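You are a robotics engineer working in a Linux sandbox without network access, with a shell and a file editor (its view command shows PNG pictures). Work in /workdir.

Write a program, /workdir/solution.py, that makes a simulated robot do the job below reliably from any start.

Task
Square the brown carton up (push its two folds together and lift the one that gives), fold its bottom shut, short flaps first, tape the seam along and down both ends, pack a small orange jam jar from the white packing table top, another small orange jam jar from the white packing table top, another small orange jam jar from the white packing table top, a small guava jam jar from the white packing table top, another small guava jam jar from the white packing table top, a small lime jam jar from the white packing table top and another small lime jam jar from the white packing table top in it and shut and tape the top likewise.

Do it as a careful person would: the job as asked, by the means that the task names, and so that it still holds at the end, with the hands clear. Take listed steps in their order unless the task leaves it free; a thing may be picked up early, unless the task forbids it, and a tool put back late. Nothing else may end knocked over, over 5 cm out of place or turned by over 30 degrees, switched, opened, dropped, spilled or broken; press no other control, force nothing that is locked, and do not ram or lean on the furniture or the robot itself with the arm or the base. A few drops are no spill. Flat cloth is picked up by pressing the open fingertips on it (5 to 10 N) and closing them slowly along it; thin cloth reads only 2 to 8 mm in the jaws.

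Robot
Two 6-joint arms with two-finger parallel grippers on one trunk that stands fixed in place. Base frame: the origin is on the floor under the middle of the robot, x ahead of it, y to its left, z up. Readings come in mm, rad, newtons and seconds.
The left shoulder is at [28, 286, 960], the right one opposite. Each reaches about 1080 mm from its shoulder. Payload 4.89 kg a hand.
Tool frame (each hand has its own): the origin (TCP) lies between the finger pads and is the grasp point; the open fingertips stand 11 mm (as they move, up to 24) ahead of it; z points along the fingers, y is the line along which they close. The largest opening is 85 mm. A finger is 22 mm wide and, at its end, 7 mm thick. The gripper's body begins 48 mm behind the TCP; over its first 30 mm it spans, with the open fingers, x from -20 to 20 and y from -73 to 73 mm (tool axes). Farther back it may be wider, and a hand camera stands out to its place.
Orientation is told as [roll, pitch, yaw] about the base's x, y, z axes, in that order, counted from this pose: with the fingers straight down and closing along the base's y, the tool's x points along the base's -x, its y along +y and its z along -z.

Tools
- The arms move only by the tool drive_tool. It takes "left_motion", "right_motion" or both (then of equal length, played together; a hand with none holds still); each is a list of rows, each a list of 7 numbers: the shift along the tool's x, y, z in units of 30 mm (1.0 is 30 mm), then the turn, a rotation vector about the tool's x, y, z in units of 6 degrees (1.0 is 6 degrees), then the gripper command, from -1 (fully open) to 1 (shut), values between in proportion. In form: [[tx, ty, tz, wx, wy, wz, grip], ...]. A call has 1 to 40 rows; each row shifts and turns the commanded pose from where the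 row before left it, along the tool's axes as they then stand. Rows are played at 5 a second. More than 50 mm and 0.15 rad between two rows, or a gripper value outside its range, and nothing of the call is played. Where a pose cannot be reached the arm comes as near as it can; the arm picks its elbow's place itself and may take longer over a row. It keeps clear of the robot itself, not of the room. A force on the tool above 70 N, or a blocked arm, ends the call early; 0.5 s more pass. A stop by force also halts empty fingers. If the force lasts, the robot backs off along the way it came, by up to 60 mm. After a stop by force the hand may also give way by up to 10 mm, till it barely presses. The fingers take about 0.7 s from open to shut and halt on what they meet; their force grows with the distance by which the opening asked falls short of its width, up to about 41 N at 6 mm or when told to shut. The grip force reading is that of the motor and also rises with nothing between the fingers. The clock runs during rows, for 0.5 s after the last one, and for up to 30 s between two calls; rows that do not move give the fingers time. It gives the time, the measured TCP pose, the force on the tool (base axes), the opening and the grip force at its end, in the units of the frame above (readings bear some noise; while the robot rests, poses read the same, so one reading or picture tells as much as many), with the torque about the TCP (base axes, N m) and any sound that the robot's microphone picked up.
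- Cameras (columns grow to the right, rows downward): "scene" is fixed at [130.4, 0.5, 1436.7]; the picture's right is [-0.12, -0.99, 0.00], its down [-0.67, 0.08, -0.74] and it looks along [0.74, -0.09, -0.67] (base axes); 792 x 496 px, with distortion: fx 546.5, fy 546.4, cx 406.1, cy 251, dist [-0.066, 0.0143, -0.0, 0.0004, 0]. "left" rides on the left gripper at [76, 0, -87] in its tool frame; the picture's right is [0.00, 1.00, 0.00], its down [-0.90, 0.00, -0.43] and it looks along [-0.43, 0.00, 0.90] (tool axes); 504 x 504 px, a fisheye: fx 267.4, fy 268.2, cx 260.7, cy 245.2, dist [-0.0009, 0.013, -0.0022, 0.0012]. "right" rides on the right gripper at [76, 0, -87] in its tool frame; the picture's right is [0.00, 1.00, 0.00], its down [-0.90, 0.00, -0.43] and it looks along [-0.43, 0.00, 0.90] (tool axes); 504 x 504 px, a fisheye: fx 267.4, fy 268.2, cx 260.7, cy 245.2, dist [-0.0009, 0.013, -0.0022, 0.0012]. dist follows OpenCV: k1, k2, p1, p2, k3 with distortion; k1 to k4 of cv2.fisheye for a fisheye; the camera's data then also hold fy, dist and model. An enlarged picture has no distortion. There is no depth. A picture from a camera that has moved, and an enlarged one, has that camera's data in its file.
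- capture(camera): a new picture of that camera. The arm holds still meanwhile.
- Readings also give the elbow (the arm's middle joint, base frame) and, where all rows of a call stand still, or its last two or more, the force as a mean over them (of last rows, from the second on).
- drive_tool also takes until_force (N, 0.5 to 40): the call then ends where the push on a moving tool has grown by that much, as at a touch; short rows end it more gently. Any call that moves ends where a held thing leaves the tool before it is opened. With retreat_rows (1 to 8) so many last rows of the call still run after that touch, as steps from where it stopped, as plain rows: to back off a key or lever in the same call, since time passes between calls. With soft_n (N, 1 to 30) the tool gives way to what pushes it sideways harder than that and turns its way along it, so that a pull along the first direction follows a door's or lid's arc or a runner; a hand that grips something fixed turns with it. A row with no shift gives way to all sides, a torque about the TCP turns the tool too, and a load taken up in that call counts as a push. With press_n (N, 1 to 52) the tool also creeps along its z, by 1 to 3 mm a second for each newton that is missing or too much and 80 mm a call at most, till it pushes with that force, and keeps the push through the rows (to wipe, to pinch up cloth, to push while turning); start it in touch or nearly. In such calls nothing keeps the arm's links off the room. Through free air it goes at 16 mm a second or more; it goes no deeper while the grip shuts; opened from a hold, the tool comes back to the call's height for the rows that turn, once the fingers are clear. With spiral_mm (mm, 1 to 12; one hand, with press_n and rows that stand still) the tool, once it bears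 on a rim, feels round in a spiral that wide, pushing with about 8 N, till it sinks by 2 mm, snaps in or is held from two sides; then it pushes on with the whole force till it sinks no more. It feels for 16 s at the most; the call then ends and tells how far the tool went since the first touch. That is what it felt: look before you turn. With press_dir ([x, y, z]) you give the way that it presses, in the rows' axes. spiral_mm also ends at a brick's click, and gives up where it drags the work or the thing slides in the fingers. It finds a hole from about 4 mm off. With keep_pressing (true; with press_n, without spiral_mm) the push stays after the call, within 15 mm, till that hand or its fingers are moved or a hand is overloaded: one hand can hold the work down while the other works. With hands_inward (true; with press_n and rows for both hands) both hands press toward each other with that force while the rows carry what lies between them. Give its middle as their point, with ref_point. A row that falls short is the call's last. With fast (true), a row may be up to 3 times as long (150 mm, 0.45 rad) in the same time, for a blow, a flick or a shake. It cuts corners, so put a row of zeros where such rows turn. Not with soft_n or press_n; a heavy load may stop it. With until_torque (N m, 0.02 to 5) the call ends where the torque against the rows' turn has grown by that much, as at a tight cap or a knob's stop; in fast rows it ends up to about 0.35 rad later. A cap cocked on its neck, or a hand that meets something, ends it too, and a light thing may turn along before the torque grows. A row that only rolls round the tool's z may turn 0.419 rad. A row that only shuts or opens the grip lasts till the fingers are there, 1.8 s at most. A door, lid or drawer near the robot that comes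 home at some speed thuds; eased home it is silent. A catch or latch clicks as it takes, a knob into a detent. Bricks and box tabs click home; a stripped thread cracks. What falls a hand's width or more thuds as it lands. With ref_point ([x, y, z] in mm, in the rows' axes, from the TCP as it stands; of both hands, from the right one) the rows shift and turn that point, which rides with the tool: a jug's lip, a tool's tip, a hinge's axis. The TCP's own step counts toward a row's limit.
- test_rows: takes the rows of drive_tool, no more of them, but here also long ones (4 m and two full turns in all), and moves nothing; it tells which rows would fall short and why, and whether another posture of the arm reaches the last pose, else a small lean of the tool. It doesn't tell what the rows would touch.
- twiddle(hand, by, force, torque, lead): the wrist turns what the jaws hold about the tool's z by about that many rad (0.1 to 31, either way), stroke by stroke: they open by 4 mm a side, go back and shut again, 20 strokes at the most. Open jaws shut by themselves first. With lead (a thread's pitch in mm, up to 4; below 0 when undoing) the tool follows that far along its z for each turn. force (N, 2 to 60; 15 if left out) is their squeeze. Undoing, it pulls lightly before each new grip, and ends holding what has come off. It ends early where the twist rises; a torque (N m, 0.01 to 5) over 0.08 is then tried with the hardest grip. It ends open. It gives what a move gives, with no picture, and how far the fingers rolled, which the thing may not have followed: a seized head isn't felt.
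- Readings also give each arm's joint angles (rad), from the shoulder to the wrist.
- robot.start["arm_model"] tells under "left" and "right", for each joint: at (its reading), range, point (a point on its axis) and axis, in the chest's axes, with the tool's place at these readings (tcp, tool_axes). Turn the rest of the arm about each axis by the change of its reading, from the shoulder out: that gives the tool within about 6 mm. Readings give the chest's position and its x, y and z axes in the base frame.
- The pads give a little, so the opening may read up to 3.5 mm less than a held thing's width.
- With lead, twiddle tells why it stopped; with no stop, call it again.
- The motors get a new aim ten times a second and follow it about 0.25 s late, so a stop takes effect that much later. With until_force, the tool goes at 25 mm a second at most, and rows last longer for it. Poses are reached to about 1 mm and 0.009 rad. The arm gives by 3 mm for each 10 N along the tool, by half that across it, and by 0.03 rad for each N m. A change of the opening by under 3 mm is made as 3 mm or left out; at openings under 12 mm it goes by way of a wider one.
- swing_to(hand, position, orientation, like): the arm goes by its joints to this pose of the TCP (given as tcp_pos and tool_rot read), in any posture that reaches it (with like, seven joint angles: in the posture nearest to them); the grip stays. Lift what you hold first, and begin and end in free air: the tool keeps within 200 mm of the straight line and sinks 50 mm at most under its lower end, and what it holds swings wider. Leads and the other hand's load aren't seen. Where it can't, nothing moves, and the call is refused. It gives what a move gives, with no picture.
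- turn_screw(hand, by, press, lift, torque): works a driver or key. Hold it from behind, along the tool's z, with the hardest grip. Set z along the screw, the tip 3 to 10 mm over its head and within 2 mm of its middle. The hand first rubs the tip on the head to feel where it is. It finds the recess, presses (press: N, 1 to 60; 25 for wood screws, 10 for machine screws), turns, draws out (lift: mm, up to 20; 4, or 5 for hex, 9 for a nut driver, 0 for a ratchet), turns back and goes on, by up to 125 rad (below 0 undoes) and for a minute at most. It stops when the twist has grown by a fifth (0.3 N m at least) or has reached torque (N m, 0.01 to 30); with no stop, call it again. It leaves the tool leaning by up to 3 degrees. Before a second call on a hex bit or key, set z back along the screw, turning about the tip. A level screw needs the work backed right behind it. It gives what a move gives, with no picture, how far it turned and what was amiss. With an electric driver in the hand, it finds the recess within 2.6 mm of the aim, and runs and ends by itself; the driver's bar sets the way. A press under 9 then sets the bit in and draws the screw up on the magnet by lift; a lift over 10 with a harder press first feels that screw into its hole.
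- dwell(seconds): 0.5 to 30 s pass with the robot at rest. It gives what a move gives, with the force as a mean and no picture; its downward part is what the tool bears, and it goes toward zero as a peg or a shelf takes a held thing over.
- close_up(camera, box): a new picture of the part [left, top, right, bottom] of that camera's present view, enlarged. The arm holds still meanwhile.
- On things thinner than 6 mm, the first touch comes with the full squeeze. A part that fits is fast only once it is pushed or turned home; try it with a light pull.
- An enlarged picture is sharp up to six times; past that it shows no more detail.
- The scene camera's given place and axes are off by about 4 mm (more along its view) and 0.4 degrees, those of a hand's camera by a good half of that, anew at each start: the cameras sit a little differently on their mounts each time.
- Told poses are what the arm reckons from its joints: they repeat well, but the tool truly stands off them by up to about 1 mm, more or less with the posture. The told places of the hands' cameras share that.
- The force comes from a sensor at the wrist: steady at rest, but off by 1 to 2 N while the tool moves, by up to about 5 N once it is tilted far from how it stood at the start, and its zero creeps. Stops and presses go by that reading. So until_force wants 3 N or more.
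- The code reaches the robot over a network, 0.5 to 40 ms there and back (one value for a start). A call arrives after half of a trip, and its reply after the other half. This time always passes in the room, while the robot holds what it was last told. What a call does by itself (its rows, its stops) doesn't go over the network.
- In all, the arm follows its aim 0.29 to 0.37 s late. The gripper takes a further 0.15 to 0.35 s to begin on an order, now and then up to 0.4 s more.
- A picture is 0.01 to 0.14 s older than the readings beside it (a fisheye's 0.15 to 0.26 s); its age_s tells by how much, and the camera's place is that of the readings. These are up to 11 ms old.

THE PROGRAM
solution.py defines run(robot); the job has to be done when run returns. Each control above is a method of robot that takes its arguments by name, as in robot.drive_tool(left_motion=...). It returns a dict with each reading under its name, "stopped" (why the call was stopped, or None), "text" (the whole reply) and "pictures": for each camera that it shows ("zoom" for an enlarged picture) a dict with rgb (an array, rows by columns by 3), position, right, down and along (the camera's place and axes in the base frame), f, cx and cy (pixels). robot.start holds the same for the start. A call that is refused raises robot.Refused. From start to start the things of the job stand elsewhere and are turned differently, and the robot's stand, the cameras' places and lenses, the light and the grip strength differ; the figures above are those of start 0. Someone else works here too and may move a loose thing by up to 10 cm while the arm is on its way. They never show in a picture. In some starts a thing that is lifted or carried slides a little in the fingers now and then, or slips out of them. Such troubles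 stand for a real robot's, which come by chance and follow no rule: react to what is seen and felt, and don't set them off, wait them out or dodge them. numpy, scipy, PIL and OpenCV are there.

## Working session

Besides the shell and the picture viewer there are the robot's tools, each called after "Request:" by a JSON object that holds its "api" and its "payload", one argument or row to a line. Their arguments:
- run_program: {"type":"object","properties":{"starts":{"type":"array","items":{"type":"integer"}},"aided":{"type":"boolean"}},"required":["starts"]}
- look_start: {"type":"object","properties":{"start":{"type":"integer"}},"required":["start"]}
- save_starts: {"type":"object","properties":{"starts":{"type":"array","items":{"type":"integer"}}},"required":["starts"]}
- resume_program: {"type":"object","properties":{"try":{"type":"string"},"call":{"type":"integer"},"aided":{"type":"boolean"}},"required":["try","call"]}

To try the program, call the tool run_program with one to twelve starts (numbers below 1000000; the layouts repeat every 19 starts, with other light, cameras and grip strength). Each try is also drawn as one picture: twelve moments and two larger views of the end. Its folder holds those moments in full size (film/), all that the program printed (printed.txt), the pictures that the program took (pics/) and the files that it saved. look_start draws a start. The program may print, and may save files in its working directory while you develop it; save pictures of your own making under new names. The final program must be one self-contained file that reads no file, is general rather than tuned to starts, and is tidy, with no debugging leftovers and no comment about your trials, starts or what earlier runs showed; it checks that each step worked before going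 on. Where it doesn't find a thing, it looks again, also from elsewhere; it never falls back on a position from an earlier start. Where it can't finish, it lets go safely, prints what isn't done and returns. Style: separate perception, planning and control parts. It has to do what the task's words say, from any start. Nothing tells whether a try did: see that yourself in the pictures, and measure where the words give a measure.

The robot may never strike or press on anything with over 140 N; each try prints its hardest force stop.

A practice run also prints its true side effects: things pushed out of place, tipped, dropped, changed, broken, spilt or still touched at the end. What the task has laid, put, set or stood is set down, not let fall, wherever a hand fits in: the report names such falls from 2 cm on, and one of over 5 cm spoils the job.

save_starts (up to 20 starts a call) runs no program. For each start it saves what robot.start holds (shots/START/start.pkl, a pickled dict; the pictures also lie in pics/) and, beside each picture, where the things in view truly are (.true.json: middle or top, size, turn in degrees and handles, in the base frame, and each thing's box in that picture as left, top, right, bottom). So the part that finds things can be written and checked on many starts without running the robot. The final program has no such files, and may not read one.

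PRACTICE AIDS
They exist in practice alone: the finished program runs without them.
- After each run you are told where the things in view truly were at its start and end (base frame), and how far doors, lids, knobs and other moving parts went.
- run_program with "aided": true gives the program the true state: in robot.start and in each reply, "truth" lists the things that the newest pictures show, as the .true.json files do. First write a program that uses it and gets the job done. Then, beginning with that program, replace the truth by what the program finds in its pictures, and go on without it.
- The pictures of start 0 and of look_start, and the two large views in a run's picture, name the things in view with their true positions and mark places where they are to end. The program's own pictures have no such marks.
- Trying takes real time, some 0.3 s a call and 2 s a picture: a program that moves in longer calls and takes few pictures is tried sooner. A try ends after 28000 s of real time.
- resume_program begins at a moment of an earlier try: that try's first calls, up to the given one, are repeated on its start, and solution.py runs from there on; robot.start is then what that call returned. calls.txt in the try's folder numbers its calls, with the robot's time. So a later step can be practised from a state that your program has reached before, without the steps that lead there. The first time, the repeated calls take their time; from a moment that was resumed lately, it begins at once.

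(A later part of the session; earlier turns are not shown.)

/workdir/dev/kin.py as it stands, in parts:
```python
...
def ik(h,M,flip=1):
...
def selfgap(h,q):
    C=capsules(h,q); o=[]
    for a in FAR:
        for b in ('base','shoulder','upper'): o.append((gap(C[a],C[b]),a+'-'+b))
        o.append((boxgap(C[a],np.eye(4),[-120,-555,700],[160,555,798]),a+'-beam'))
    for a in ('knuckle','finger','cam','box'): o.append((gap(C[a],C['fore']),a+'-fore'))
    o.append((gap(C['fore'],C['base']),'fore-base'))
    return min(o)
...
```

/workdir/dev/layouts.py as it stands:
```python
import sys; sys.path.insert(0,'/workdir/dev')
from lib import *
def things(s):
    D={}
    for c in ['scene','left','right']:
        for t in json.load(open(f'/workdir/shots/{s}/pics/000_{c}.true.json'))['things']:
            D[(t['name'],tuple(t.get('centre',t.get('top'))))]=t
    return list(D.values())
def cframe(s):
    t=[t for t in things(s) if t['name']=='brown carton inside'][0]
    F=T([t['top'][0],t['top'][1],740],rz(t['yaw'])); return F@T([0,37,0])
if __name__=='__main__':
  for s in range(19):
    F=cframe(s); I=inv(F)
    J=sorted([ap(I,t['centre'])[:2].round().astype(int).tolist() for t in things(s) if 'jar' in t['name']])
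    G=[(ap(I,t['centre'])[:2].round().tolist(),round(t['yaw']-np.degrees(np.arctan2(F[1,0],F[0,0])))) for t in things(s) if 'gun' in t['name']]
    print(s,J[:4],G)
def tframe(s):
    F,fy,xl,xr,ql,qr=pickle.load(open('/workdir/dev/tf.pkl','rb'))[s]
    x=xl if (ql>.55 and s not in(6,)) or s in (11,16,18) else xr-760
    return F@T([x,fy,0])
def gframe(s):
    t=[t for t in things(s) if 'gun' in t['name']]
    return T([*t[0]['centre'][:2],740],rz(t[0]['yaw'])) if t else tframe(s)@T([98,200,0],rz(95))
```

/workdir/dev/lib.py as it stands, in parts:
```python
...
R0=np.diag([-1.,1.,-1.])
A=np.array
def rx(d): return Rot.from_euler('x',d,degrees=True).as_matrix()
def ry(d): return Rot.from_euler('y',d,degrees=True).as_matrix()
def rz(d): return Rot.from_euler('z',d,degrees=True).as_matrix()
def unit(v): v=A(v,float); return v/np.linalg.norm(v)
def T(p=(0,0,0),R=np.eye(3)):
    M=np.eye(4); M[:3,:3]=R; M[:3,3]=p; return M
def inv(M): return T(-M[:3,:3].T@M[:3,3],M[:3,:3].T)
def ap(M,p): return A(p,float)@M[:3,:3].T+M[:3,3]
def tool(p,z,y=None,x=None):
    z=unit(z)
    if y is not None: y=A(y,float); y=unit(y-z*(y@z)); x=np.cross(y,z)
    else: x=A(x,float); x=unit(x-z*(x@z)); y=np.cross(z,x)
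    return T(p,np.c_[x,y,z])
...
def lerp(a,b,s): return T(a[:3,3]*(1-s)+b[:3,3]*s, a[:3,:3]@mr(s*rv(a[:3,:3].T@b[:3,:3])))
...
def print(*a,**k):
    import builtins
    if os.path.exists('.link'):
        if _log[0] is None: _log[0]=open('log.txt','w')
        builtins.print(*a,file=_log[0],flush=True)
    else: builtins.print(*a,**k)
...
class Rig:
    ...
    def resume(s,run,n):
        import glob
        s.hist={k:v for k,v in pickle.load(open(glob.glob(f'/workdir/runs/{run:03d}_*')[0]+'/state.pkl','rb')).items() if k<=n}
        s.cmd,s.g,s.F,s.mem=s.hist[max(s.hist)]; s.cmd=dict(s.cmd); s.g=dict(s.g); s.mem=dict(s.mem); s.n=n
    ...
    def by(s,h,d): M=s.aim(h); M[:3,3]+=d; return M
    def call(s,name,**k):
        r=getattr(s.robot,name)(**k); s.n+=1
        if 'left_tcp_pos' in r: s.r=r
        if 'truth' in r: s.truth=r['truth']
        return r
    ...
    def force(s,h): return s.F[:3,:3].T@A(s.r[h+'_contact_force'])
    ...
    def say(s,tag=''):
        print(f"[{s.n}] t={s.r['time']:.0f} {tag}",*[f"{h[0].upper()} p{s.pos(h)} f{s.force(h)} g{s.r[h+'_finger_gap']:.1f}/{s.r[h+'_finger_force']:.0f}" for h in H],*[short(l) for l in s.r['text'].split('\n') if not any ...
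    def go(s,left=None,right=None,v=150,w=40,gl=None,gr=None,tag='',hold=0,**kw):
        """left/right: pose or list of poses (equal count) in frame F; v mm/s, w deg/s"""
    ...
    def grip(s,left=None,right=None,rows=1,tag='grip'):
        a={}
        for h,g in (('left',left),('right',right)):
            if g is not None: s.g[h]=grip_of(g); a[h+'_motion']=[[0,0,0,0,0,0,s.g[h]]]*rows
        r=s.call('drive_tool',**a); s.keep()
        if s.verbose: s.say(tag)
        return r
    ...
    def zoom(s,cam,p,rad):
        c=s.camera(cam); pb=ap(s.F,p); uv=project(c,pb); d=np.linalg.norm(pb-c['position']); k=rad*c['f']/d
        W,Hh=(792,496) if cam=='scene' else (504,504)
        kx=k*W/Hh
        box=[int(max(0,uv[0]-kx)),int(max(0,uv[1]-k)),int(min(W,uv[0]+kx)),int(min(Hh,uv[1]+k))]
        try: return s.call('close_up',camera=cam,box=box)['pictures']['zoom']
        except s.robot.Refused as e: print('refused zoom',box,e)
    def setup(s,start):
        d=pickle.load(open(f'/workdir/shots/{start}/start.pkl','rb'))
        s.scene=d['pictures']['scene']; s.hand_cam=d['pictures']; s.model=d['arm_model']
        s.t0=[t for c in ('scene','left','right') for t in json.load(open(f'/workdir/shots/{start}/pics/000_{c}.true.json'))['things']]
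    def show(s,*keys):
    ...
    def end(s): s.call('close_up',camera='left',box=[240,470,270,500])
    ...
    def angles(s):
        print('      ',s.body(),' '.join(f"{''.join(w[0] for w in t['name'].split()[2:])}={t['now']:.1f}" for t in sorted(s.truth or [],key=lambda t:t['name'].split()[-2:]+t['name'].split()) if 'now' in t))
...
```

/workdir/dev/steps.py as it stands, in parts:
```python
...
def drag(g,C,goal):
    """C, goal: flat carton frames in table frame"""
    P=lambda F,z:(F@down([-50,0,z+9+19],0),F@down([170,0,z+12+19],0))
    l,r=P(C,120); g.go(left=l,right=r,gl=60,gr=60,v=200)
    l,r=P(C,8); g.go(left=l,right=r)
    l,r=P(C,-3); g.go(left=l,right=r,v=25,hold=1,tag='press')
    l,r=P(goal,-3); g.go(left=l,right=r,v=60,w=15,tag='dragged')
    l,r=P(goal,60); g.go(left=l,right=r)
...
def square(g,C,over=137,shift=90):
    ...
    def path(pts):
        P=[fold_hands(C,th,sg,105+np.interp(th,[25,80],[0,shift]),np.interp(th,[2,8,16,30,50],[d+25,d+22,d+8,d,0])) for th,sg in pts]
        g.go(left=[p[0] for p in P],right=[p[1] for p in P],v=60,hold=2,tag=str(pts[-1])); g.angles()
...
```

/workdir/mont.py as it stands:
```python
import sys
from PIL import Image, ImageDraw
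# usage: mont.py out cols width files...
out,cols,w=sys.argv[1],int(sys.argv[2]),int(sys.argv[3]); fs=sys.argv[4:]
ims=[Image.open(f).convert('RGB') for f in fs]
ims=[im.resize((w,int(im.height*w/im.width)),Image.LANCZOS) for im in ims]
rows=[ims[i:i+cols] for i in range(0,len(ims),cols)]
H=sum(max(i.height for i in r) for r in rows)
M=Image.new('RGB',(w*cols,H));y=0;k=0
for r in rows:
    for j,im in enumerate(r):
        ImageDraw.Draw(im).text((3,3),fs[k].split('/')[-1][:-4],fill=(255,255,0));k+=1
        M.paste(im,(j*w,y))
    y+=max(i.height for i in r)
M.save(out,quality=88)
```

View /workdir/view/m.png

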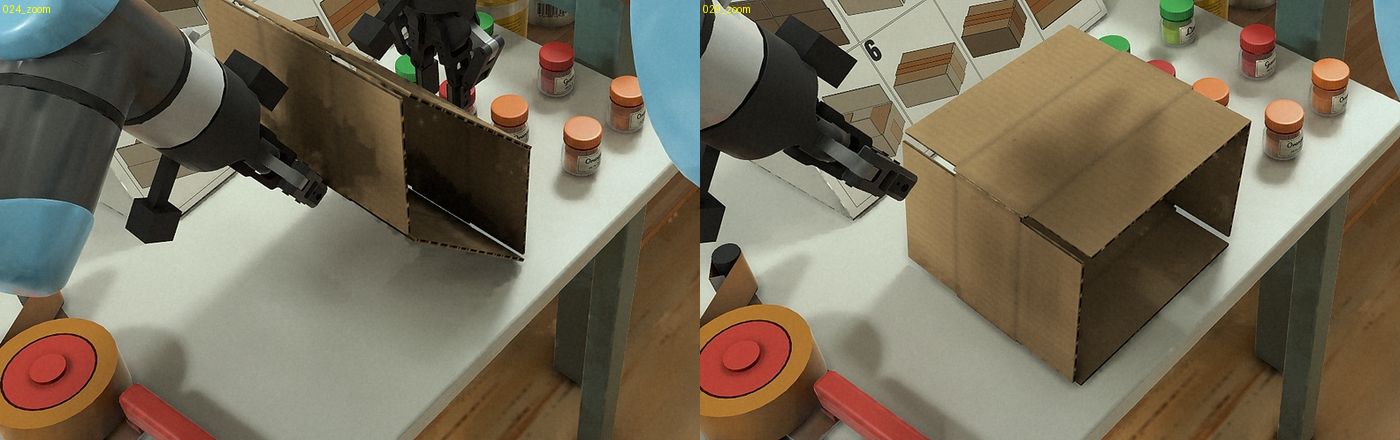

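```bash
cd /workdir
cat >> dev/steps.py <<'E'
def turn_path(K0,K1,n=9,half=(108.5,113.5,73.5),clear=10):
    """carton centre frames from K0 to K1, kept clear of the table"""
    P=[]
    for s in np.linspace(0,1,n+1):
        K=lerp(K0,K1,s); K[2,3]=np.abs(K[2,:3])@A(half)+clear; P.append(K)
    return P
def stand_up(g,K0,K1,cam=1):
    """K: carton centre frame, x along long wall, y toward top flaps, z from front to back wall"""
    z=A([0,np.sin(np.radians(55)),-np.cos(np.radians(55))])
    G=tool([-106.75,-92,-15],z,y=[cam,0,0])
    g.go(left=K0@G@T([0,0,-120]),gl=50,v=200,w=60); g.go(left=K0@G,v=80)
    g.grip(left=0)
    g.go(left=[K@G for K in turn_path(K0,K1)],v=100,w=35,tag='turned')
    g.go(left=K1@G,v=20,tag='down'); g.grip(left=40)
    g.go(left=K1@G@T([0,0,-80]))
E
cat > solution.py <<'E'
import sys,time; sys.path.insert(0,'/workdir/dev')
from steps import *
def run(robot):
    g=Rig(robot); g.setup(12); g.F=tframe(12); C=inv(g.F)@cframe(12)
    goal=T([280,150,0])
    drag(g,C,goal); g.zoom('scene',[350,150,0],200); g.angles()
    square(g,goal,over=149)
    g.go(left=g.by('left',[-20,0,200]),right=g.by('right',[0,0,100])); g.zoom('scene',[350,150,60],200); g.angles(); g.show('carton')
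    c=[ap(inv(g.F),t['centre']) for t in g.truth if t['name']=='brown carton'][0]
    K0=T([c[0],c[1],73.5]); K1=T([360,150,113.5],rx(-90))
    g.go(left=g.by('left',[0,-200,0]))
    stand_up(g,K0,K1)
    g.zoom('scene',[350,150,100],220); g.angles(); g.show('carton')
    g.end()
E
cat > dev/chk.py <<'E'
from steps import *
F=tframe(12)
K0=T([362,145,73.5]); K1=T([360,150,113.5],rx(-90))
z=A([0,np.sin(np.radians(55)),-np.cos(np.radians(55))])
for cam in (1,-1):
    G=tool([-106.75,-92,-15],z,y=[cam,0,0])
    for K in turn_path(K0,K1,3):
        q=ik('left',F@K@G); print(cam,np.round(q,2),selfgap('left',q),(K@G)[:3,0])
print(ap(inv(F),[60,420,960]),ap(inv(F),[60,-420,960]))
E
cd dev && python3 chk.py
```

```text
1 [ 0.8  0.7  1.8  2.5  2.5 -1.5] (np.float64(39.32086461099449), 'cam-fore') [0.  0.6 0.8]
1 [ 0.7  0.4  1.8  2.3  2.  -1.7] (np.float64(86.40952632165718), 'cam-fore') [0.  0.9 0.4]
1 [ 0.4  0.3  1.7  2.   1.5 -1.9] (np.float64(142.2893866128016), 'cam-fore') [ 0.   1.  -0.1]
1 [ 0.2  0.4  1.6  1.6  1.1 -2.3] (np.float64(182.48695598538114), 'cam-fore') [ 0.   0.8 -0.6]
-1 [0.8 0.7 1.8 2.5 2.5 1.7] (np.float64(46.61274917175437), 'box-fore') [ 0.  -0.6 -0.8]
-1 [0.7 0.4 1.8 2.3 2.  1.4] (np.float64(93.86893702630712), 'box-fore') [ 0.  -0.9 -0.4]
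-1 [0.4 0.3 1.7 2.  1.5 1.2] (np.float64(146.23529989182083), 'box-fore') [ 0.  -1.   0.1]
-1 [0.2 0.4 1.6 1.6 1.1 0.9] (np.float64(186.2989489179275), 'box-fore') [ 0.  -0.8  0.6]
[-341.4   24.3  220. ] [ 252.5 -569.7  220. ]
```

Request:
{"api": "run_program", "payload": {
  "starts": [12],
  "aided": true
}}

```text
start 12: the program ran to its end; ended at 60 s after 33 calls; force stops 0; side effects: none; picture: runs/011_start12/film.png
truly, at the start (base frame, mm): brown carton middle [582.0, 14.0, 742.0], turned -35.0 degrees; small orange jam jar middle [832.0, -280.0, 766.0], turned -36.0 degrees; brown carton inside top [560.0, -16.0, 813.0], turned -35.0 degrees; small orange jam jar middle [811.0, -145.0, 766.0], turned -53.0 degrees; small orange jam jar middle [767.0, -218.0, 766.0], turned -56.0 degrees; small guava jam jar middle [903.0, -209.0, 766.0], turned -46.0 degrees; small guava jam jar middle [848.0, -90.0, 766.0], turned -47.0 degrees; small lime jam jar middle [899.0, -42.0, 766.0], turned -34.0 degrees; small lime jam jar middle [975.0, -122.0, 766.0], turned -31.0 degrees; brown carton back bottom flap middle [650.0, -131.0, 751.0], turned to 0.0 degrees (shut 90.0, open 0.0); red tape gun middle [492.0, 234.0, 769.0], turned 50.0 degrees; brown carton left top flap middle [596.0, 96.0, 748.0], turned to 0.0 degrees (shut 90.0, open 0.0); brown carton front top flap middle [627.0, 78.0, 742.0], turned to 0.0 degrees (shut 90.0, open 0.0); brown carton left wall middle [553.0, 34.0, 748.0], turned to 2.0 degrees (shut 90.0, open 0.0); brown carton back wall middle [696.0, -67.0, 751.0], turned to 178.0 degrees (shut 90.0, open 0.0); brown carton front bottom flap middle [536.0, -50.0, 742.0], turned to 0.0 degrees (shut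 90.0, open 0.0)
truly, at the end (base frame, mm): brown carton middle [602.0, -27.0, 854.0], turned -38.0 degrees; small orange jam jar middle [832.0, -280.0, 766.0], turned -36.0 degrees; brown carton inside top [645.0, 30.0, 891.0], turned -38.0 degrees; small orange jam jar middle [811.0, -145.0, 766.0], turned -53.0 degrees; small orange jam jar middle [767.0, -218.0, 766.0], turned -56.0 degrees; small guava jam jar middle [903.0, -209.0, 766.0], turned -46.0 degrees; small guava jam jar middle [848.0, -90.0, 766.0], turned -47.0 degrees; small lime jam jar middle [899.0, -42.0, 766.0], turned -34.0 degrees; small lime jam jar middle [975.0, -122.0, 766.0], turned -31.0 degrees; brown carton right bottom flap middle [737.0, -42.0, 929.0], turned to -0.0 degrees (shut 90.0, open 0.0); brown carton left bottom flap middle [568.0, 89.0, 929.0], turned to 0.1 degrees (shut 90.0, open 0.0); brown carton back bottom flap middle [703.0, 75.0, 933.0], turned to 0.0 degrees (shut 90.0, open 0.0); brown carton right wall middle [737.0, -42.0, 854.0], turned to 82.5 degrees (shut 90.0, open 0.0); brown carton front bottom flap middle [602.0, -27.0, 933.0], turned to 0.0 degrees (shut 90.0, open 0.0); brown carton left wall middle [568.0, 89.0, 854.0], turned to 82.5 degrees (shut 90.0, open 0.0); brown carton back wall middle [703.0, 75.0, 854.0], turned to 97.5 degrees (shut 90.0, open 0.0)
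truly, parts that move: brown carton back bottom flap turns from 90 (shut) to 0 (open) degrees: 0 at the start, 0 to 0 on the way, 0 at the end; brown carton left top flap turns from 90 (shut) to 0 (open) degrees: 0 at the start, 0 to 0 on the way, 0 at the end; brown carton front top flap turns from 90 (shut) to 0 (open) degrees: 0 at the start, 0 to 0 on the way, 0 at the end; brown carton left wall turns from 90 (shut) to 0 (open) degrees: 2 at the start, 2 to 135 on the way, 82.5 at the end; brown carton back wall turns from 90 (shut) to 0 (open) degrees: 178 at the start, 45 to 178 on the way, 97.5 at the end; brown carton front bottom flap turns from 90 (shut) to 0 (open) degrees: 0 at the start, 0 to 0 on the way, 0 at the end; brown carton left bottom flap turns from 90 (shut) to 0 (open) degrees: 0 at the start, -2.4 to 1.1 on the way, 0.1 at the end; brown carton back top flap turns from 90 (shut) to 0 (open) degrees: 0 at the start, 0 to 0.1 on the way, 0.1 at the end
```

```bash
cd /workdir && ./lg 48; ls runs/011*/pics; python3 mont.py view/m.png 2 700 runs/011_start12/pics/024_zoom.png runs/011_start12/pics/$(ls runs/011*/pics | grep zoom.png | tail -2 | head -1)
```

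```text
/workdir/runs/011_start12
slack 2.5
[11] t=18 pushed L p[152.6 150.2  25. ] f[-31.5  -0.2   7.6] g30.4/0 R p[522.6 149.1  28.1] f[35.1  0.   0.3] g30.4/0
       c[267.4 143.8   2. ] yaw0 tilt0 bw=177.4 lbf=0.0 rbf=-0.0 lw=2.6 btf=0.0 ltf=0.0
[13] t=20 (16, 0) L p[158.1 149.8  24.8] f[-11.   -0.7   2.7] g30.4/0 R p[525.4 150.2  57.5] f[11.1 -0.4  0.6] g30.4/0
       c[273.8 144.5   2. ] yaw0 tilt0 bw=165.0 lbf=0.0 rbf=-0.0 lw=15.0 btf=0.0 ltf=0.0
[14] t=22 (40, 0) L p[182.6 150.   24.8] f[-5.6  0.2 -1.3] g30.4/0 R p[530.6 150.  104.9] f[ 4.9 -0.1  0.8] g30.4/0
       c[300.6 144.5   2. ] yaw0 tilt0 bw=143.4 lbf=0.0 rbf=-0.0 lw=36.6 btf=0.0 ltf=0.0
[15] t=24 (65, 0) L p[219.4 150.   29. ] f[-2.6  0.6 -1.7] g30.4/0 R p[524.6 150.3 138. ] f[2.  0.1 1. ] g30.4/0
       c[341.6 144.5   6. ] yaw0 tilt2 bw=114.9 lbf=0.0 rbf=-0.0 lw=65.1 btf=0.0 ftf=0.0 ltf=0.0
[16] t=27 (95, 0) L p[237.3 150.6  28. ] f[-1.4  0.1 -3.2] g30.4/0 R p[479.3 150.7 151.7] f[ 0.7 -0.1  0.6] g30.4/0
       c[363.6 145.2   8. ] yaw0 tilt4 bw=84.8 bbf=0.0 lbf=0.0 rbf=-0.0 lw=95.2 btf=0.0 ltf=0.0
[17] t=30 (np.float64(122.0), np.float64(27.0)) L p[260.  150.5 126.3] f[-1.6 -0.  -3. ] g30.4/0 R p[479.2 149.7 154.4] f[ 1.1  0.3 -0.8] g30.4/0
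       c[371.3 144.5  59. ] yaw0 tilt31 bw=60.0 bbf=0.0 lbf=0.0 rbf=-0.0 lw=120.0 btf=0.0 ltf=0.0
[18] t=32 (np.float64(149.0), np.float64(54.0)) L p[312.6 150.  195.5] f[-42.    0.1  -9.9] g30.4/1 R p[494.1 149.6 159.5] f[40.5  0.8  7.4] g30.4/0
       c[395.4 144.5  97. ] yaw0 tilt54 bw=45.0 lbf=0.0 rbf=-0.0 lw=135.0 btf=0.0 ftf=0.0 ltf=0.0
[20] t=38 (np.float64(95.0), np.float64(0.0)) L p[237.7 150.   28.8] f[-0.1  0.4 -2.2] g30.4/0 R p[479.1 150.2 151.4] f[-0.1  0.4 -0.1] g30.4/0
       c[364.3 144.5   9. ] yaw0 tilt4 bw=84.3 lbf=0.0 rbf=-0.0 lw=95.7 rw=95.7 btf=0.0 ltf=0.0
[21] t=39  L p[217.8 150.3  38.4] f[ 0.6  0.4 -2. ] g30.4/0 R p[519.  150.  151.7] f[-0.6 -0.2  0.2] g30.4/0
       c[365.7 144.5   2. ] yaw0 tilt0 bw=95.8 lbf=0.0 rbf=-0.0 lw=84.2 rw=84.2 ltf=0.0
[22] t=41  L p[197.2 150.1 238. ] f[-0.   0.1 -1.9] g30.4/0 R p[518.9 150.1 251.3] f[-0.6 -0.4 -0.7] g30.4/0
       c[365.7 144.5   2. ] yaw0 tilt0 bw=95.8 bbf=0.0 lbf=0.0 lw=84.2 rw=84.2 btf=0.0 ltf=0.0
      C c[365.7 144.5   2. ] yaw0 size=[210.0, 86.0, 4.0] tilt=0 foot_top_z=[740.0, 743.0]
      C inside t[365. 107.  73.] yaw0 size=[198.0, 128.0]
      C back wall c[379.8 144.5 145. ] p[484.5 144.5 143. ] ax[   0. -100.    0.] now=95.8
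      C left wall c[266.  143.8  74. ] p[274.5 143.8 143. ] ax[   0. -100.    0.] now=84.2
      C right wall c[479.5 143.8  73. ] p[470.3 144.5   3. ] ax[   0. -100.    0.] now=84.2
      C back top flap c[379.1 223.  145. ] p[379.1 187.6 145. ] ax[-100.   -0.    0.] now=0.0
      C left top flap c[266.  218.8  74. ] p[266.  183.4  74. ] ax[-10.  -0. -99.] now=0.0
      C back bottom flap c[379.8  65.3 145. ] p[379.1 101.4 145. ] ax[100.   0.   0.] now=0.0
      C left bottom flap c[266.   68.9  74. ] p[265.3 104.9  74. ] ax[10.  0. 99.] now=0.0
[24] t=43  L p[197.1 -50.6 238.7] f[-0.1  0.5 -1.9] g30.4/0 R p[518.7 150.  251.4] f[-0.4 -0.3 -0.4] g30.4/0
[25] t=47  L p[257.  -45.9 128.3] f[-0.8  2.6  1.4] g50.4/0 R p[518.7 150.  251.4] f[-0.4 -0.1 -0.6] g30.4/0
[26] t=49  L p[256.8  53.2  59.3] f[-0.7  2.1  1.4] g50.4/0 R p[518.7 150.  251.6] f[-0.8 -0.1 -0.6] g30.4/0
[27] t=51 grip L p[256.6  52.9  59.2] f[-0.9  2.5  0.9] g3.5/35 R p[518.7 150.  251.5] f[-0.4  0.1 -0.8] g30.4/0
[28] t=56 turned L p[251.8 135.7 216.2] f[ 0.4 -1.8 -1.4] g3.5/35 R p[518.8 150.1 251.5] f[-0.9 -0.1  0.2] g30.4/0
[29] t=57 down L p[251.6 135.3 206.8] f[ 0.8 -1.6  2.4] g3.5/35 R p[518.7 150.  251.5] f[-0.8  0.1  0.3] g30.4/0
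[30] t=58 grip L p[251.7 135.5 205.5] f[ 0.7 -2.  -0.8] g40.0/0 R p[518.7 150.  251.5] f[-0.9 -0.2  0. ] g30.4/0
[31] t=59  L p[251.6 181.5 271.7] f[ 0.4 -1.8 -1.8] g40.0/0 R p[518.8 150.1 251.5] f[-1.1 -0.1  0.2] g30.4/0
       c[357.9  91.5 114. ] yaw7 tilt90 bw=97.5 bbf=0.0 fbf=0.0 lbf=0.1 rbf=-0.0 lw=82.5 rw=82.5
      C c[357.9  91.5 114. ] yaw7 size=[210.0, 86.0, 4.0] tilt=90 foot_top_z=[811.0, 897.0]
      C inside t[348.  162.2 151. ] yaw7 size=[198.0, 128.0]
      C right bottom flap c[464.  176.3 189. ] p[464.  176.3 153. ] ax[   0. -100.    0.] now=-0.0
      C left bottom flap c[251.8 149.5 189. ] p[251.8 149.5 153. ] ax[ -0. 100.   0.] now=0.1
      C back bottom flap c[357.2 235.  193. ] p[357.2 235.  157. ] ax[99. 13.  0.] now=0.0
      C right wall c[464.  176.3 114. ] p[461.8 106.3 114. ] ax[  0.   0. 100.] now=82.5
      C front bottom flap c[357.9  91.5 193. ] p[357.9  91.5 157. ] ax[-99. -13.   0.] now=0.0
      C left wall c[251.8 149.5 114. ] p[253.2 218.8 114. ] ax[  0.   0. 100.] now=82.5
      C back wall c[357.2 235.  114. ] p[461.8 246.3 114. ] ax[  0.   0. 100.] now=97.5
000_left.json
000_left.png
000_right.json
000_right.png
000_scene.json
000_scene.png
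007_zoom.json
007_zoom.png
015_zoom.json
015_zoom.png
024_zoom.json
024_zoom.png
029_zoom.json
029_zoom.png
041_zoom.json
041_zoom.png
042_zoom.json
042_zoom.png
```

View /workdir/view/m.png

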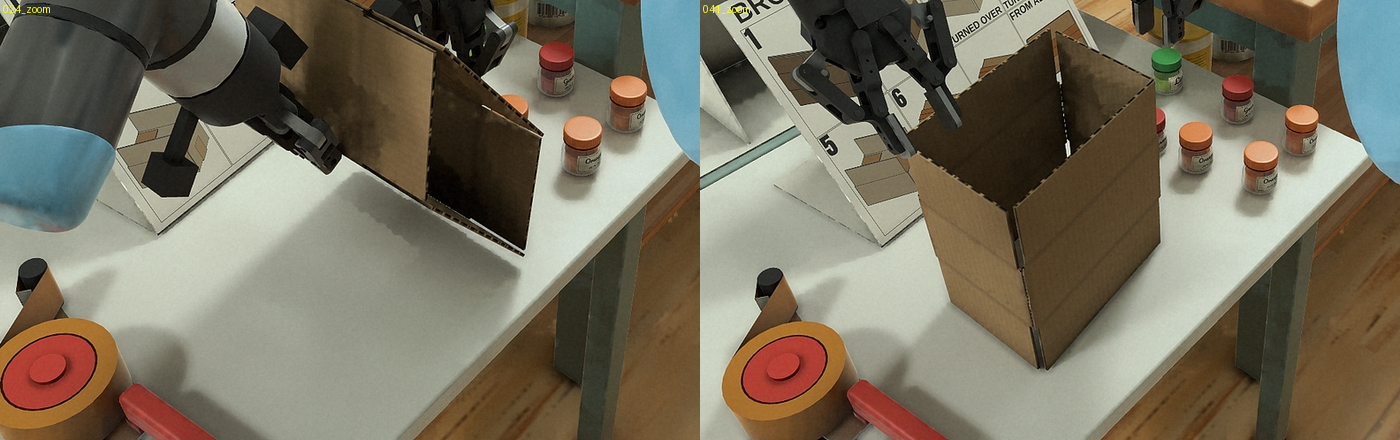

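```bash
cd /workdir
cat >> dev/steps.py <<'E'
def pivots(g):
    return {''.join(w[0] for w in t['name'].split()[2:]):(ap(inv(g.F),t['pivot']),g.F[:3,:3].T@A(t['axis'])) for t in g.truth if 'pivot' in t}
def flap_tool(Hf,th,r,tau,off=0,y=0,w=11,tip=24,spin=0):
    """Hf: hinge frame (x inward, z up). Fingertip corner on the flap's outer face at radius r"""
    a=np.radians(th); b=np.radians(tau); d=A([np.sin(a),0,np.cos(a)]); n=A([-np.cos(a),0,np.sin(a)]); m=A([np.cos(b),0,np.sin(b)])
    P=r*d+(1.75+off+w*abs(n@m))*n+A([0,y,0])
    return Hf@T(P,ry(-tau))@T([0,0,tip],R0@rz(spin))
E
cat > solution.py <<'E'
import sys,time; sys.path.insert(0,'/workdir/dev')
from steps import *
def run(robot):
    g=Rig(robot); g.setup(12); g.resume(11,32)
    HL=T([251.8,149.5,153],rz(0)); HR=T([464,176.3,153],rz(180))
    f=lambda th,off=0,r=50:dict(left=[flap_tool(HL,t,r,25,off) for t in th],right=[flap_tool(HR,t,r,25,off) for t in th])
    up=T([0,0,90])
    g.go(left=up@f([0],25)['left'][0],right=up@f([0],25)['right'][0],gl=0,gr=0,v=200,w=60)
    g.go(**f([0],25)); g.go(**f([0],0),v=40)
    def look(): g.zoom('scene',[358,163,150],150); g.angles()
    g.go(**f(range(10,50,10)),v=50,hold=2); look()
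    g.go(**f(range(50,91,10)),v=50,hold=2); look()
    g.go(**f(range(80,19,-10)),v=50,hold=2); look()
    g.go(**f(range(30,91,10)),v=50,hold=2); g.call('dwell',seconds=10); g.say()
    g.go(**f(range(80,19,-10)),v=50,hold=2); look()
    g.go(**f(range(30,131,10)),v=50,hold=2); look()
    g.go(**f(range(120,49,-10)),v=50,hold=2); look()
    g.call('dwell',seconds=10); g.angles()
    g.end()
E

```

```text
(no output)
```

Request:
{"api": "resume_program", "payload": {
  "try": "011_start12",
  "call": 32,
  "aided": true
}}

```text
start 12: the program ran to its end; ended at 110 s after 19 calls; force stops 0; side effects: none; picture: runs/012_start12/film.png
truly, at the start (base frame, mm): brown carton middle [582.0, 14.0, 742.0], turned -35.0 degrees; small orange jam jar middle [832.0, -280.0, 766.0], turned -36.0 degrees; brown carton inside top [560.0, -16.0, 813.0], turned -35.0 degrees; small orange jam jar middle [811.0, -145.0, 766.0], turned -53.0 degrees; small orange jam jar middle [767.0, -218.0, 766.0], turned -56.0 degrees; small guava jam jar middle [903.0, -209.0, 766.0], turned -46.0 degrees; small guava jam jar middle [848.0, -90.0, 766.0], turned -47.0 degrees; small lime jam jar middle [899.0, -42.0, 766.0], turned -34.0 degrees; small lime jam jar middle [975.0, -122.0, 766.0], turned -31.0 degrees; brown carton back bottom flap middle [650.0, -131.0, 751.0], turned to 0.0 degrees (shut 90.0, open 0.0); red tape gun middle [492.0, 234.0, 769.0], turned 50.0 degrees; brown carton left top flap middle [596.0, 96.0, 748.0], turned to 0.0 degrees (shut 90.0, open 0.0); brown carton front top flap middle [627.0, 78.0, 742.0], turned to 0.0 degrees (shut 90.0, open 0.0); brown carton left wall middle [553.0, 34.0, 748.0], turned to 2.0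 degrees (shut 90.0, open 0.0); brown carton back wall middle [696.0, -67.0, 751.0], turned to 178.0 degrees (shut 90.0, open 0.0); brown carton front bottom flap middle [536.0, -50.0, 742.0], turned to 0.0 degrees (shut 90.0, open 0.0)
truly, at the end (base frame, mm): brown carton middle [611.0, -35.0, 854.0], turned -34.0 degrees; small orange jam jar middle [832.0, -280.0, 766.0], turned -36.0 degrees; brown carton inside top [651.0, 24.0, 891.0], turned -34.0 degrees; small orange jam jar middle [811.0, -145.0, 766.0], turned -53.0 degrees; small orange jam jar middle [767.0, -218.0, 766.0], turned -56.0 degrees; small guava jam jar middle [903.0, -209.0, 766.0], turned -46.0 degrees; small guava jam jar middle [848.0, -90.0, 766.0], turned -47.0 degrees; small lime jam jar middle [899.0, -42.0, 766.0], turned -34.0 degrees; small lime jam jar middle [975.0, -122.0, 766.0], turned -31.0 degrees; brown carton right bottom flap middle [716.0, -17.0, 908.0], turned to 66.2 degrees (shut 90.0, open 0.0); brown carton left bottom flap middle [591.0, 62.0, 906.0], turned to 68.6 degrees (shut 90.0, open 0.0); brown carton left wall middle [565.0, 82.0, 854.0], turned to 87.2 degrees (shut 90.0, open 0.0); brown carton right wall middle [743.0, -36.0, 854.0], turned to 87.2 degrees (shut 90.0, open 0.0); brown carton back bottom flap middle [696.0, 81.0, 933.0], turned to -1.5 degrees (shut 90.0, open 0.0); brown carton front bottom flap middle [611.0, -36.0, 933.0], turned to -1.5 degrees (shut 90.0, open 0.0); brown carton back wall middle [696.0, 81.0, 854.0], turned to 92.8 degrees (shut 90.0, open 0.0)
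truly, parts that move: brown carton back bottom flap turns from 90 (shut) to 0 (open) degrees: 0 at the start, -5.7 to 0 on the way, -1.5 at the end; brown carton left top flap turns from 90 (shut) to 0 (open) degrees: 0 at the start, 0 to 0 on the way, 0 at the end; brown carton front top flap turns from 90 (shut) to 0 (open) degrees: 0 at the start, 0 to 0 on the way, 0 at the end; brown carton left wall turns from 90 (shut) to 0 (open) degrees: 2 at the start, 2 to 135 on the way, 87.2 at the end; brown carton back wall turns from 90 (shut) to 0 (open) degrees: 178 at the start, 45 to 178 on the way, 92.8 at the end; brown carton front bottom flap turns from 90 (shut) to 0 (open) degrees: 0 at the start, -5.2 to 0 on the way, -1.5 at the end; brown carton left bottom flap turns from 90 (shut) to 0 (open) degrees: 0 at the start, -2.4 to 131.3 on the way, 68.6 at the end; brown carton back top flap turns from 90 (shut) to 0 (open) degrees: 0 at the start, 0 to 0.2 on the way, 0.2 at the end
```

```bash
cd /workdir && cat > mz <<'E'
#!/bin/bash
# mz cols width [indices of zoom pictures of the last run, python slice]
d=$(ls -d /workdir/runs/* | tail -1)
python3 - "$d" "$1" "$2" "${3:-:-1}" <<'P'
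import sys,glob,subprocess
d,c,w,sl=sys.argv[1:]
F=sorted(f for f in glob.glob(d+'/pics/*.png') if not f.split('/')[-1].startswith('000'))
F=[F[i] for i in eval(sl)] if sl[0]=='[' else eval('F['+sl+']')
subprocess.run(['python3','/workdir/mont.py','/workdir/view/m.png',c,w]+F); print([f.split('/')[-1] for f in F])
P
E
chmod +x mz; ./lg 48; ./mz 3 500
```

```text
/workdir/runs/012_start12
[33] t=64  L p[203.  149.1 315.4] f[ 0.1  0.8 -1.7] g0.0/32 R p[511.1 176.  315.2] f[0.1 0.9 0.9] g0.0/28
[34] t=66  L p[203.1 149.7 225.5] f[ 0.2  0.2 -1.3] g0.0/32 R p[511.1 176.1 226.1] f[0.5 1.3 1.2] g0.0/29
[35] t=67  L p[228.  149.7 225. ] f[-0.1  0.2 -1.3] g0.0/32 R p[486.2 176.1 225.4] f[0.3 1.1 0.4] g0.0/29
[36] t=70  L p[265.8 149.5 218. ] f[-5.1 -0.  -0.9] g0.0/30 R p[448.6 176.4 219.4] f[4.8 0.8 1.1] g0.0/30
       c[363.6  91.5 114. ] yaw9 tilt90 bw=96.2 bbf=-1.5 fbf=-1.1 lbf=35.5 rbf=38.2 lw=83.8 rw=83.8
[38] t=72  L p[289.2 151.5 189.2] f[-4.2  5.2 13.6] g0.0/30 R p[427.1 175.3 190.3] f[ 5.3 -3.6 15.8] g0.0/30
       c[367.8  91.5 114. ] yaw9 tilt90 bw=93.7 bbf=-5.7 fbf=-5.2 lbf=76.5 rbf=77.2 lw=86.3 rw=86.3
[40] t=75  L p[248.4 149.5 226. ] f[ 0.6  0.5 -1.7] g0.0/31 R p[466.  176.3 226.2] f[-0.6  0.4  0.8] g0.0/29
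       c[368.5  92.2 114. ] yaw10 tilt90 bw=93.3 bbf=-1.5 fbf=-1.5 lbf=38.2 rbf=38.6 lw=86.7 rw=86.7
[42] t=79  L p[289.3 150.5 185.2] f[-2.1  1.5  4.9] g0.0/30 R p[425.3 175.8 185.4] f[ 2.5 -1.   7.8] g0.0/30
[43] t=89  L p[289.3 150.5 184.9] f[-1.9  1.6  4.3] g0.0/30 R p[425.1 175.6 184.5] f[ 2.7 -0.4  6.4] g0.0/30
[44] t=92  L p[247.3 149.5 225.5] f[ 0.6  0.  -1.5] g0.0/32 R p[466.3 176.4 225.9] f[-0.6  0.8  1. ] g0.0/29
       c[369.9  92.2 114. ] yaw11 tilt90 bw=92.7 bbf=-1.5 fbf=-1.5 lbf=49.1 rbf=49.7 lw=87.3 rw=87.3
[46] t=96  L p[286.1 149.7 153.5] f[1.6 1.6 2.4] g0.0/32 R p[427.9 176.8 154.3] f[-1.1  0.9  4.3] g0.0/29
       c[369.9  92.2 114. ] yaw11 tilt90 bw=92.8 bbf=-1.5 fbf=-1.5 lbf=131.3 rbf=126.9 lw=87.2 rw=87.2
[48] t=99  L p[275.  149.5 211.1] f[ 0.8  0.1 -1.8] g0.0/32 R p[439.  176.3 211.6] f[-0.2  0.6  0.5] g0.0/29
       c[369.9  92.2 114. ] yaw11 tilt90 bw=92.8 bbf=-1.5 fbf=-1.5 lbf=68.6 rbf=66.2 lw=87.2 rw=87.2
       c[369.9  92.2 114. ] yaw11 tilt90 bw=92.8 bbf=-1.5 fbf=-1.5 lbf=68.6 rbf=66.2 lw=87.2 rw=87.2
['042_zoom.png', '049_zoom.png', '051_zoom.png', '054_zoom.png', '059_zoom.png', '062_zoom.png', '064_zoom.png']
```

View /workdir/view/m.png

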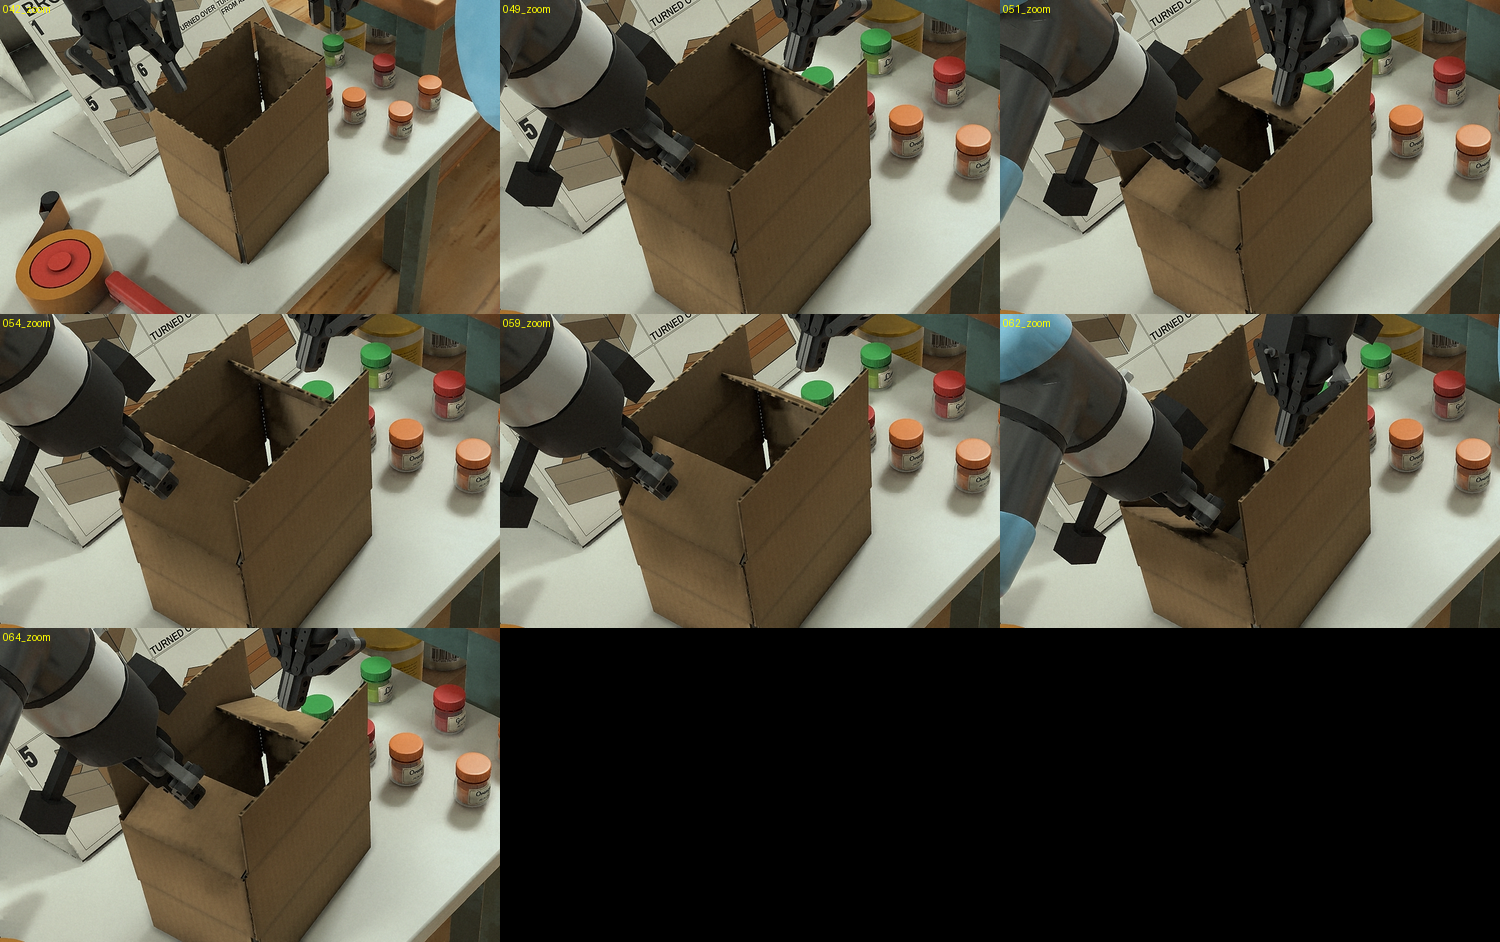

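```bash
cd /workdir
cat >> dev/steps.py <<'E'
def hinges(g):
    """hinge frames (x inward, z up) of the four upper flaps from truth, keys l r f b"""
    P=pivots(g); up=[k for k in P if len(k)==3]; zt=max(P[k][0][2] for k in up); out={}
    up=[k for k in up if P[k][0][2]>zt-20]; c=np.mean([P[k][0] for k in up],0)
    for k in up:
        p,a=P[k]; x=np.cross(a,[0,0,1]); x=unit(x*np.sign(x@(c-p))); out[k[0]]=T(p,np.c_[x,np.cross([0,0,1],x),[0,0,1]])
    return out
E
cat > solution.py <<'E'
import sys,time; sys.path.insert(0,'/workdir/dev')
from steps import *
def run(robot):
    g=Rig(robot); g.setup(12); g.resume(12,49)
    def look(): g.zoom('scene',[365,163,150],150); g.angles()
    look(); Hs=hinges(g); print(Hs)
    f=lambda th,off=0,r=55:dict(left=[flap_tool(Hs['b'],t,r,25,off) for t in th],right=[flap_tool(Hs['f'],t,r,25,off) for t in th])
    up=T([0,0,70])
    g.go(left=g.by('left',[-20,0,90]),right=g.by('right',[20,0,90]))
    g.go(left=up@f([0],25)['left'][0],right=up@f([0],25)['right'][0],gl=0,gr=0,v=200,w=60)
    g.go(**f([0],25)); g.go(**f([0],0),v=40)
    for th in (8,16,24,35,50):
        g.go(**f([th]),v=30,hold=2); g.angles()
        if np.linalg.norm(g.force('left'))>30: break
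    look()
    if th==50:
        g.go(**f(range(60,91,10)),v=50,hold=2); look()
    g.go(**f(range(th,-1,-8),5),v=50,hold=2); look()
    g.end()
E

```

```text
(no output)
```

Request:
{"api": "resume_program", "payload": {
  "try": "012_start12",
  "call": 49,
  "aided": true
}}

```text
start 12: the program ran to its end; ended at 112 s after 12 calls; force stops 0; side effects: none; picture: runs/013_start12/film.png
truly, at the start (base frame, mm): brown carton middle [582.0, 14.0, 742.0], turned -35.0 degrees; small orange jam jar middle [832.0, -280.0, 766.0], turned -36.0 degrees; brown carton inside top [560.0, -16.0, 813.0], turned -35.0 degrees; small orange jam jar middle [811.0, -145.0, 766.0], turned -53.0 degrees; small orange jam jar middle [767.0, -218.0, 766.0], turned -56.0 degrees; small guava jam jar middle [903.0, -209.0, 766.0], turned -46.0 degrees; small guava jam jar middle [848.0, -90.0, 766.0], turned -47.0 degrees; small lime jam jar middle [899.0, -42.0, 766.0], turned -34.0 degrees; small lime jam jar middle [975.0, -122.0, 766.0], turned -31.0 degrees; brown carton back bottom flap middle [650.0, -131.0, 751.0], turned to 0.0 degrees (shut 90.0, open 0.0); red tape gun middle [492.0, 234.0, 769.0], turned 50.0 degrees; brown carton left top flap middle [596.0, 96.0, 748.0], turned to 0.0 degrees (shut 90.0, open 0.0); brown carton front top flap middle [627.0, 78.0, 742.0], turned to 0.0 degrees (shut 90.0, open 0.0); brown carton left wall middle [553.0, 34.0, 748.0], turned to 2.0 degrees (shut 90.0, open 0.0); brown carton back wall middle [696.0, -67.0, 751.0], turned to 178.0 degrees (shut 90.0, open 0.0); brown carton front bottom flap middle [536.0, -50.0, 742.0], turned to 0.0 degrees (shut 90.0, open 0.0)
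truly, at the end (base frame, mm): brown carton middle [611.0, -35.0, 854.0], turned -34.0 degrees; small orange jam jar middle [832.0, -280.0, 766.0], turned -36.0 degrees; brown carton inside top [652.0, 24.0, 891.0], turned -34.0 degrees; small orange jam jar middle [811.0, -145.0, 766.0], turned -53.0 degrees; small orange jam jar middle [767.0, -218.0, 766.0], turned -56.0 degrees; small guava jam jar middle [903.0, -209.0, 766.0], turned -46.0 degrees; small guava jam jar middle [848.0, -90.0, 766.0], turned -47.0 degrees; small lime jam jar middle [899.0, -42.0, 766.0], turned -34.0 degrees; small lime jam jar middle [975.0, -122.0, 766.0], turned -31.0 degrees; brown carton back bottom flap middle [696.0, 80.0, 933.0], turned to 1.4 degrees (shut 90.0, open 0.0); brown carton front bottom flap middle [612.0, -34.0, 933.0], turned to 1.3 degrees (shut 90.0, open 0.0); brown carton back wall middle [696.0, 81.0, 854.0], turned to 92.2 degrees (shut 90.0, open 0.0); brown carton left bottom flap middle [592.0, 63.0, 906.0], turned to 68.5 degrees (shut 90.0, open 0.0); brown carton right bottom flap middle [716.0, -18.0, 908.0], turned to 66.2 degrees (shut 90.0, open 0.0); brown carton left wall middle [565.0, 83.0, 854.0], turned to 87.8 degrees (shut 90.0, open 0.0); brown carton right wall middle [742.0, -37.0, 854.0], turned to 87.8 degrees (shut 90.0, open 0.0)
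truly, parts that move: brown carton back bottom flap turns from 90 (shut) to 0 (open) degrees: 0 at the start, -5.7 to 7.6 on the way, 1.4 at the end; brown carton left top flap turns from 90 (shut) to 0 (open) degrees: 0 at the start, 0 to 0 on the way, 0 at the end; brown carton front top flap turns from 90 (shut) to 0 (open) degrees: 0 at the start, 0 to 0 on the way, 0 at the end; brown carton left wall turns from 90 (shut) to 0 (open) degrees: 2 at the start, 2 to 89.9 on the way, 87.8 at the end; brown carton back wall turns from 90 (shut) to 0 (open) degrees: 178 at the start, 90.1 to 178 on the way, 92.2 at the end; brown carton front bottom flap turns from 90 (shut) to 0 (open) degrees: 0 at the start, -5.2 to 7.8 on the way, 1.3 at the end; brown carton right bottom flap turns from 90 (shut) to 0 (open) degrees: -0 at the start, -0 to 126.9 on the way, 66.2 at the end; brown carton left bottom flap turns from 90 (shut) to 0 (open) degrees: 0.1 at the start, 0.1 to 131.3 on the way, 68.5 at the end
```

```bash
cd /workdir && ./lg 26; ./mz 3 500 -4:-1
```

```text
/workdir/runs/013_start12
{'r': array([[ -1. ,   0.2,   0. , 464.7],
       [ -0.2,  -1. ,   0. , 184.1],
       [  0. ,   0. ,   1. , 153. ],
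       [  0. ,   0. ,   0. ,   1. ]]), 'l': array([[  1. ,  -0.2,   0. , 254.7],
       [  0.2,   1. ,   0. , 142.4],
       [ -0. ,   0. ,   1. , 153. ],
       [  0. ,   0. ,   0. ,   1. ]]), 'b': array([[  0.2,   1. ,   0. , 348. ],
       [ -1. ,   0.2,   0. , 234.3],
       [  0. ,  -0. ,   1. , 157. ],
       [  0. ,   0. ,   0. ,   1. ]]), 'f': array([[ -0.2,  -1. ,   0. , 369.9],
       [  1. ,  -0.2,   0. ,  92.2],
       [  0. ,   0. ,   1. , 157. ],
       [  0. ,   0. ,   0. ,   1. ]])}
[51] t=101  L p[255.4 149.7 300.8] f[ 0.8  0.4 -2.1] g0.0/33 R p[459.  176.3 300.9] f[-0.6  0.8  0.6] g0.0/29
[52] t=104  L p[336.9 279.9 303.5] f[ 1.1 -1.3 -1.4] g0.0/32 R p[379.7  46.2 304.9] f[-1.1  0.2 -0.3] g0.0/29
[53] t=105  L p[336.8 280.  234.2] f[ 0.9 -1.2 -0.6] g0.0/32 R p[379.   46.2 234.8] f[-1.1  0.3 -0.6] g0.0/29
[54] t=106  L p[341.9 256.3 234. ] f[ 1.  -1.1 -1.2] g0.0/30 R p[374.2  70.2 234.5] f[-0.7  0.3  0.1] g0.0/30
[55] t=108  L p[343.3 248.5 235.9] f[ 0.4  2.8 -1.7] g0.0/30 R p[373.3  78.8 236.6] f[ 0.5 -4.2 -0.1] g0.0/30
       c[371.3  92.2 116. ] yaw9 tilt90 bw=90.2 bbf=6.7 fbf=7.4 lbf=68.6 rbf=66.3 lw=89.8 rw=89.8
[56] t=109  L p[343.5 247.9 236.8] f[-3.3 24.1 -1.6] g0.0/30 R p[372.9  80.6 235.4] f[  3.4 -25.5   0.1] g0.0/30
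       c[370.6  94.3 114. ] yaw9 tilt89 bw=90.2 bbf=7.3 fbf=7.6 lbf=68.6 rbf=66.4 lw=89.8 rw=89.8
[57] t=110  L p[342.9 249.  236.6] f[-7.8 46.7 -1.8] g0.0/30 R p[372.3  83.1 235.6] f[  6.3 -48.6   6.2] g0.0/30
       c[370.6  95.7 114. ] yaw9 tilt89 bw=90.1 bbf=7.6 fbf=7.8 lbf=68.6 rbf=66.8 lw=89.9 rw=89.9
       c[370.6  95.7 114. ] yaw9 tilt89 bw=90.1 bbf=7.6 fbf=7.8 lbf=68.6 rbf=66.8 lw=89.9 rw=89.9
[59] t=112  L p[341.  260.7 234.8] f[ 1.  -1.8 -1.2] g0.0/32 R p[375.4  66.1 235. ] f[-1.3  0.8  0.2] g0.0/29
       c[369.9  92.2 114. ] yaw11 tilt90 bw=92.2 bbf=1.4 fbf=1.3 lbf=68.5 rbf=66.2 lw=87.8 rw=87.8
['067_zoom.png', '077_zoom.png', '079_zoom.png']
```

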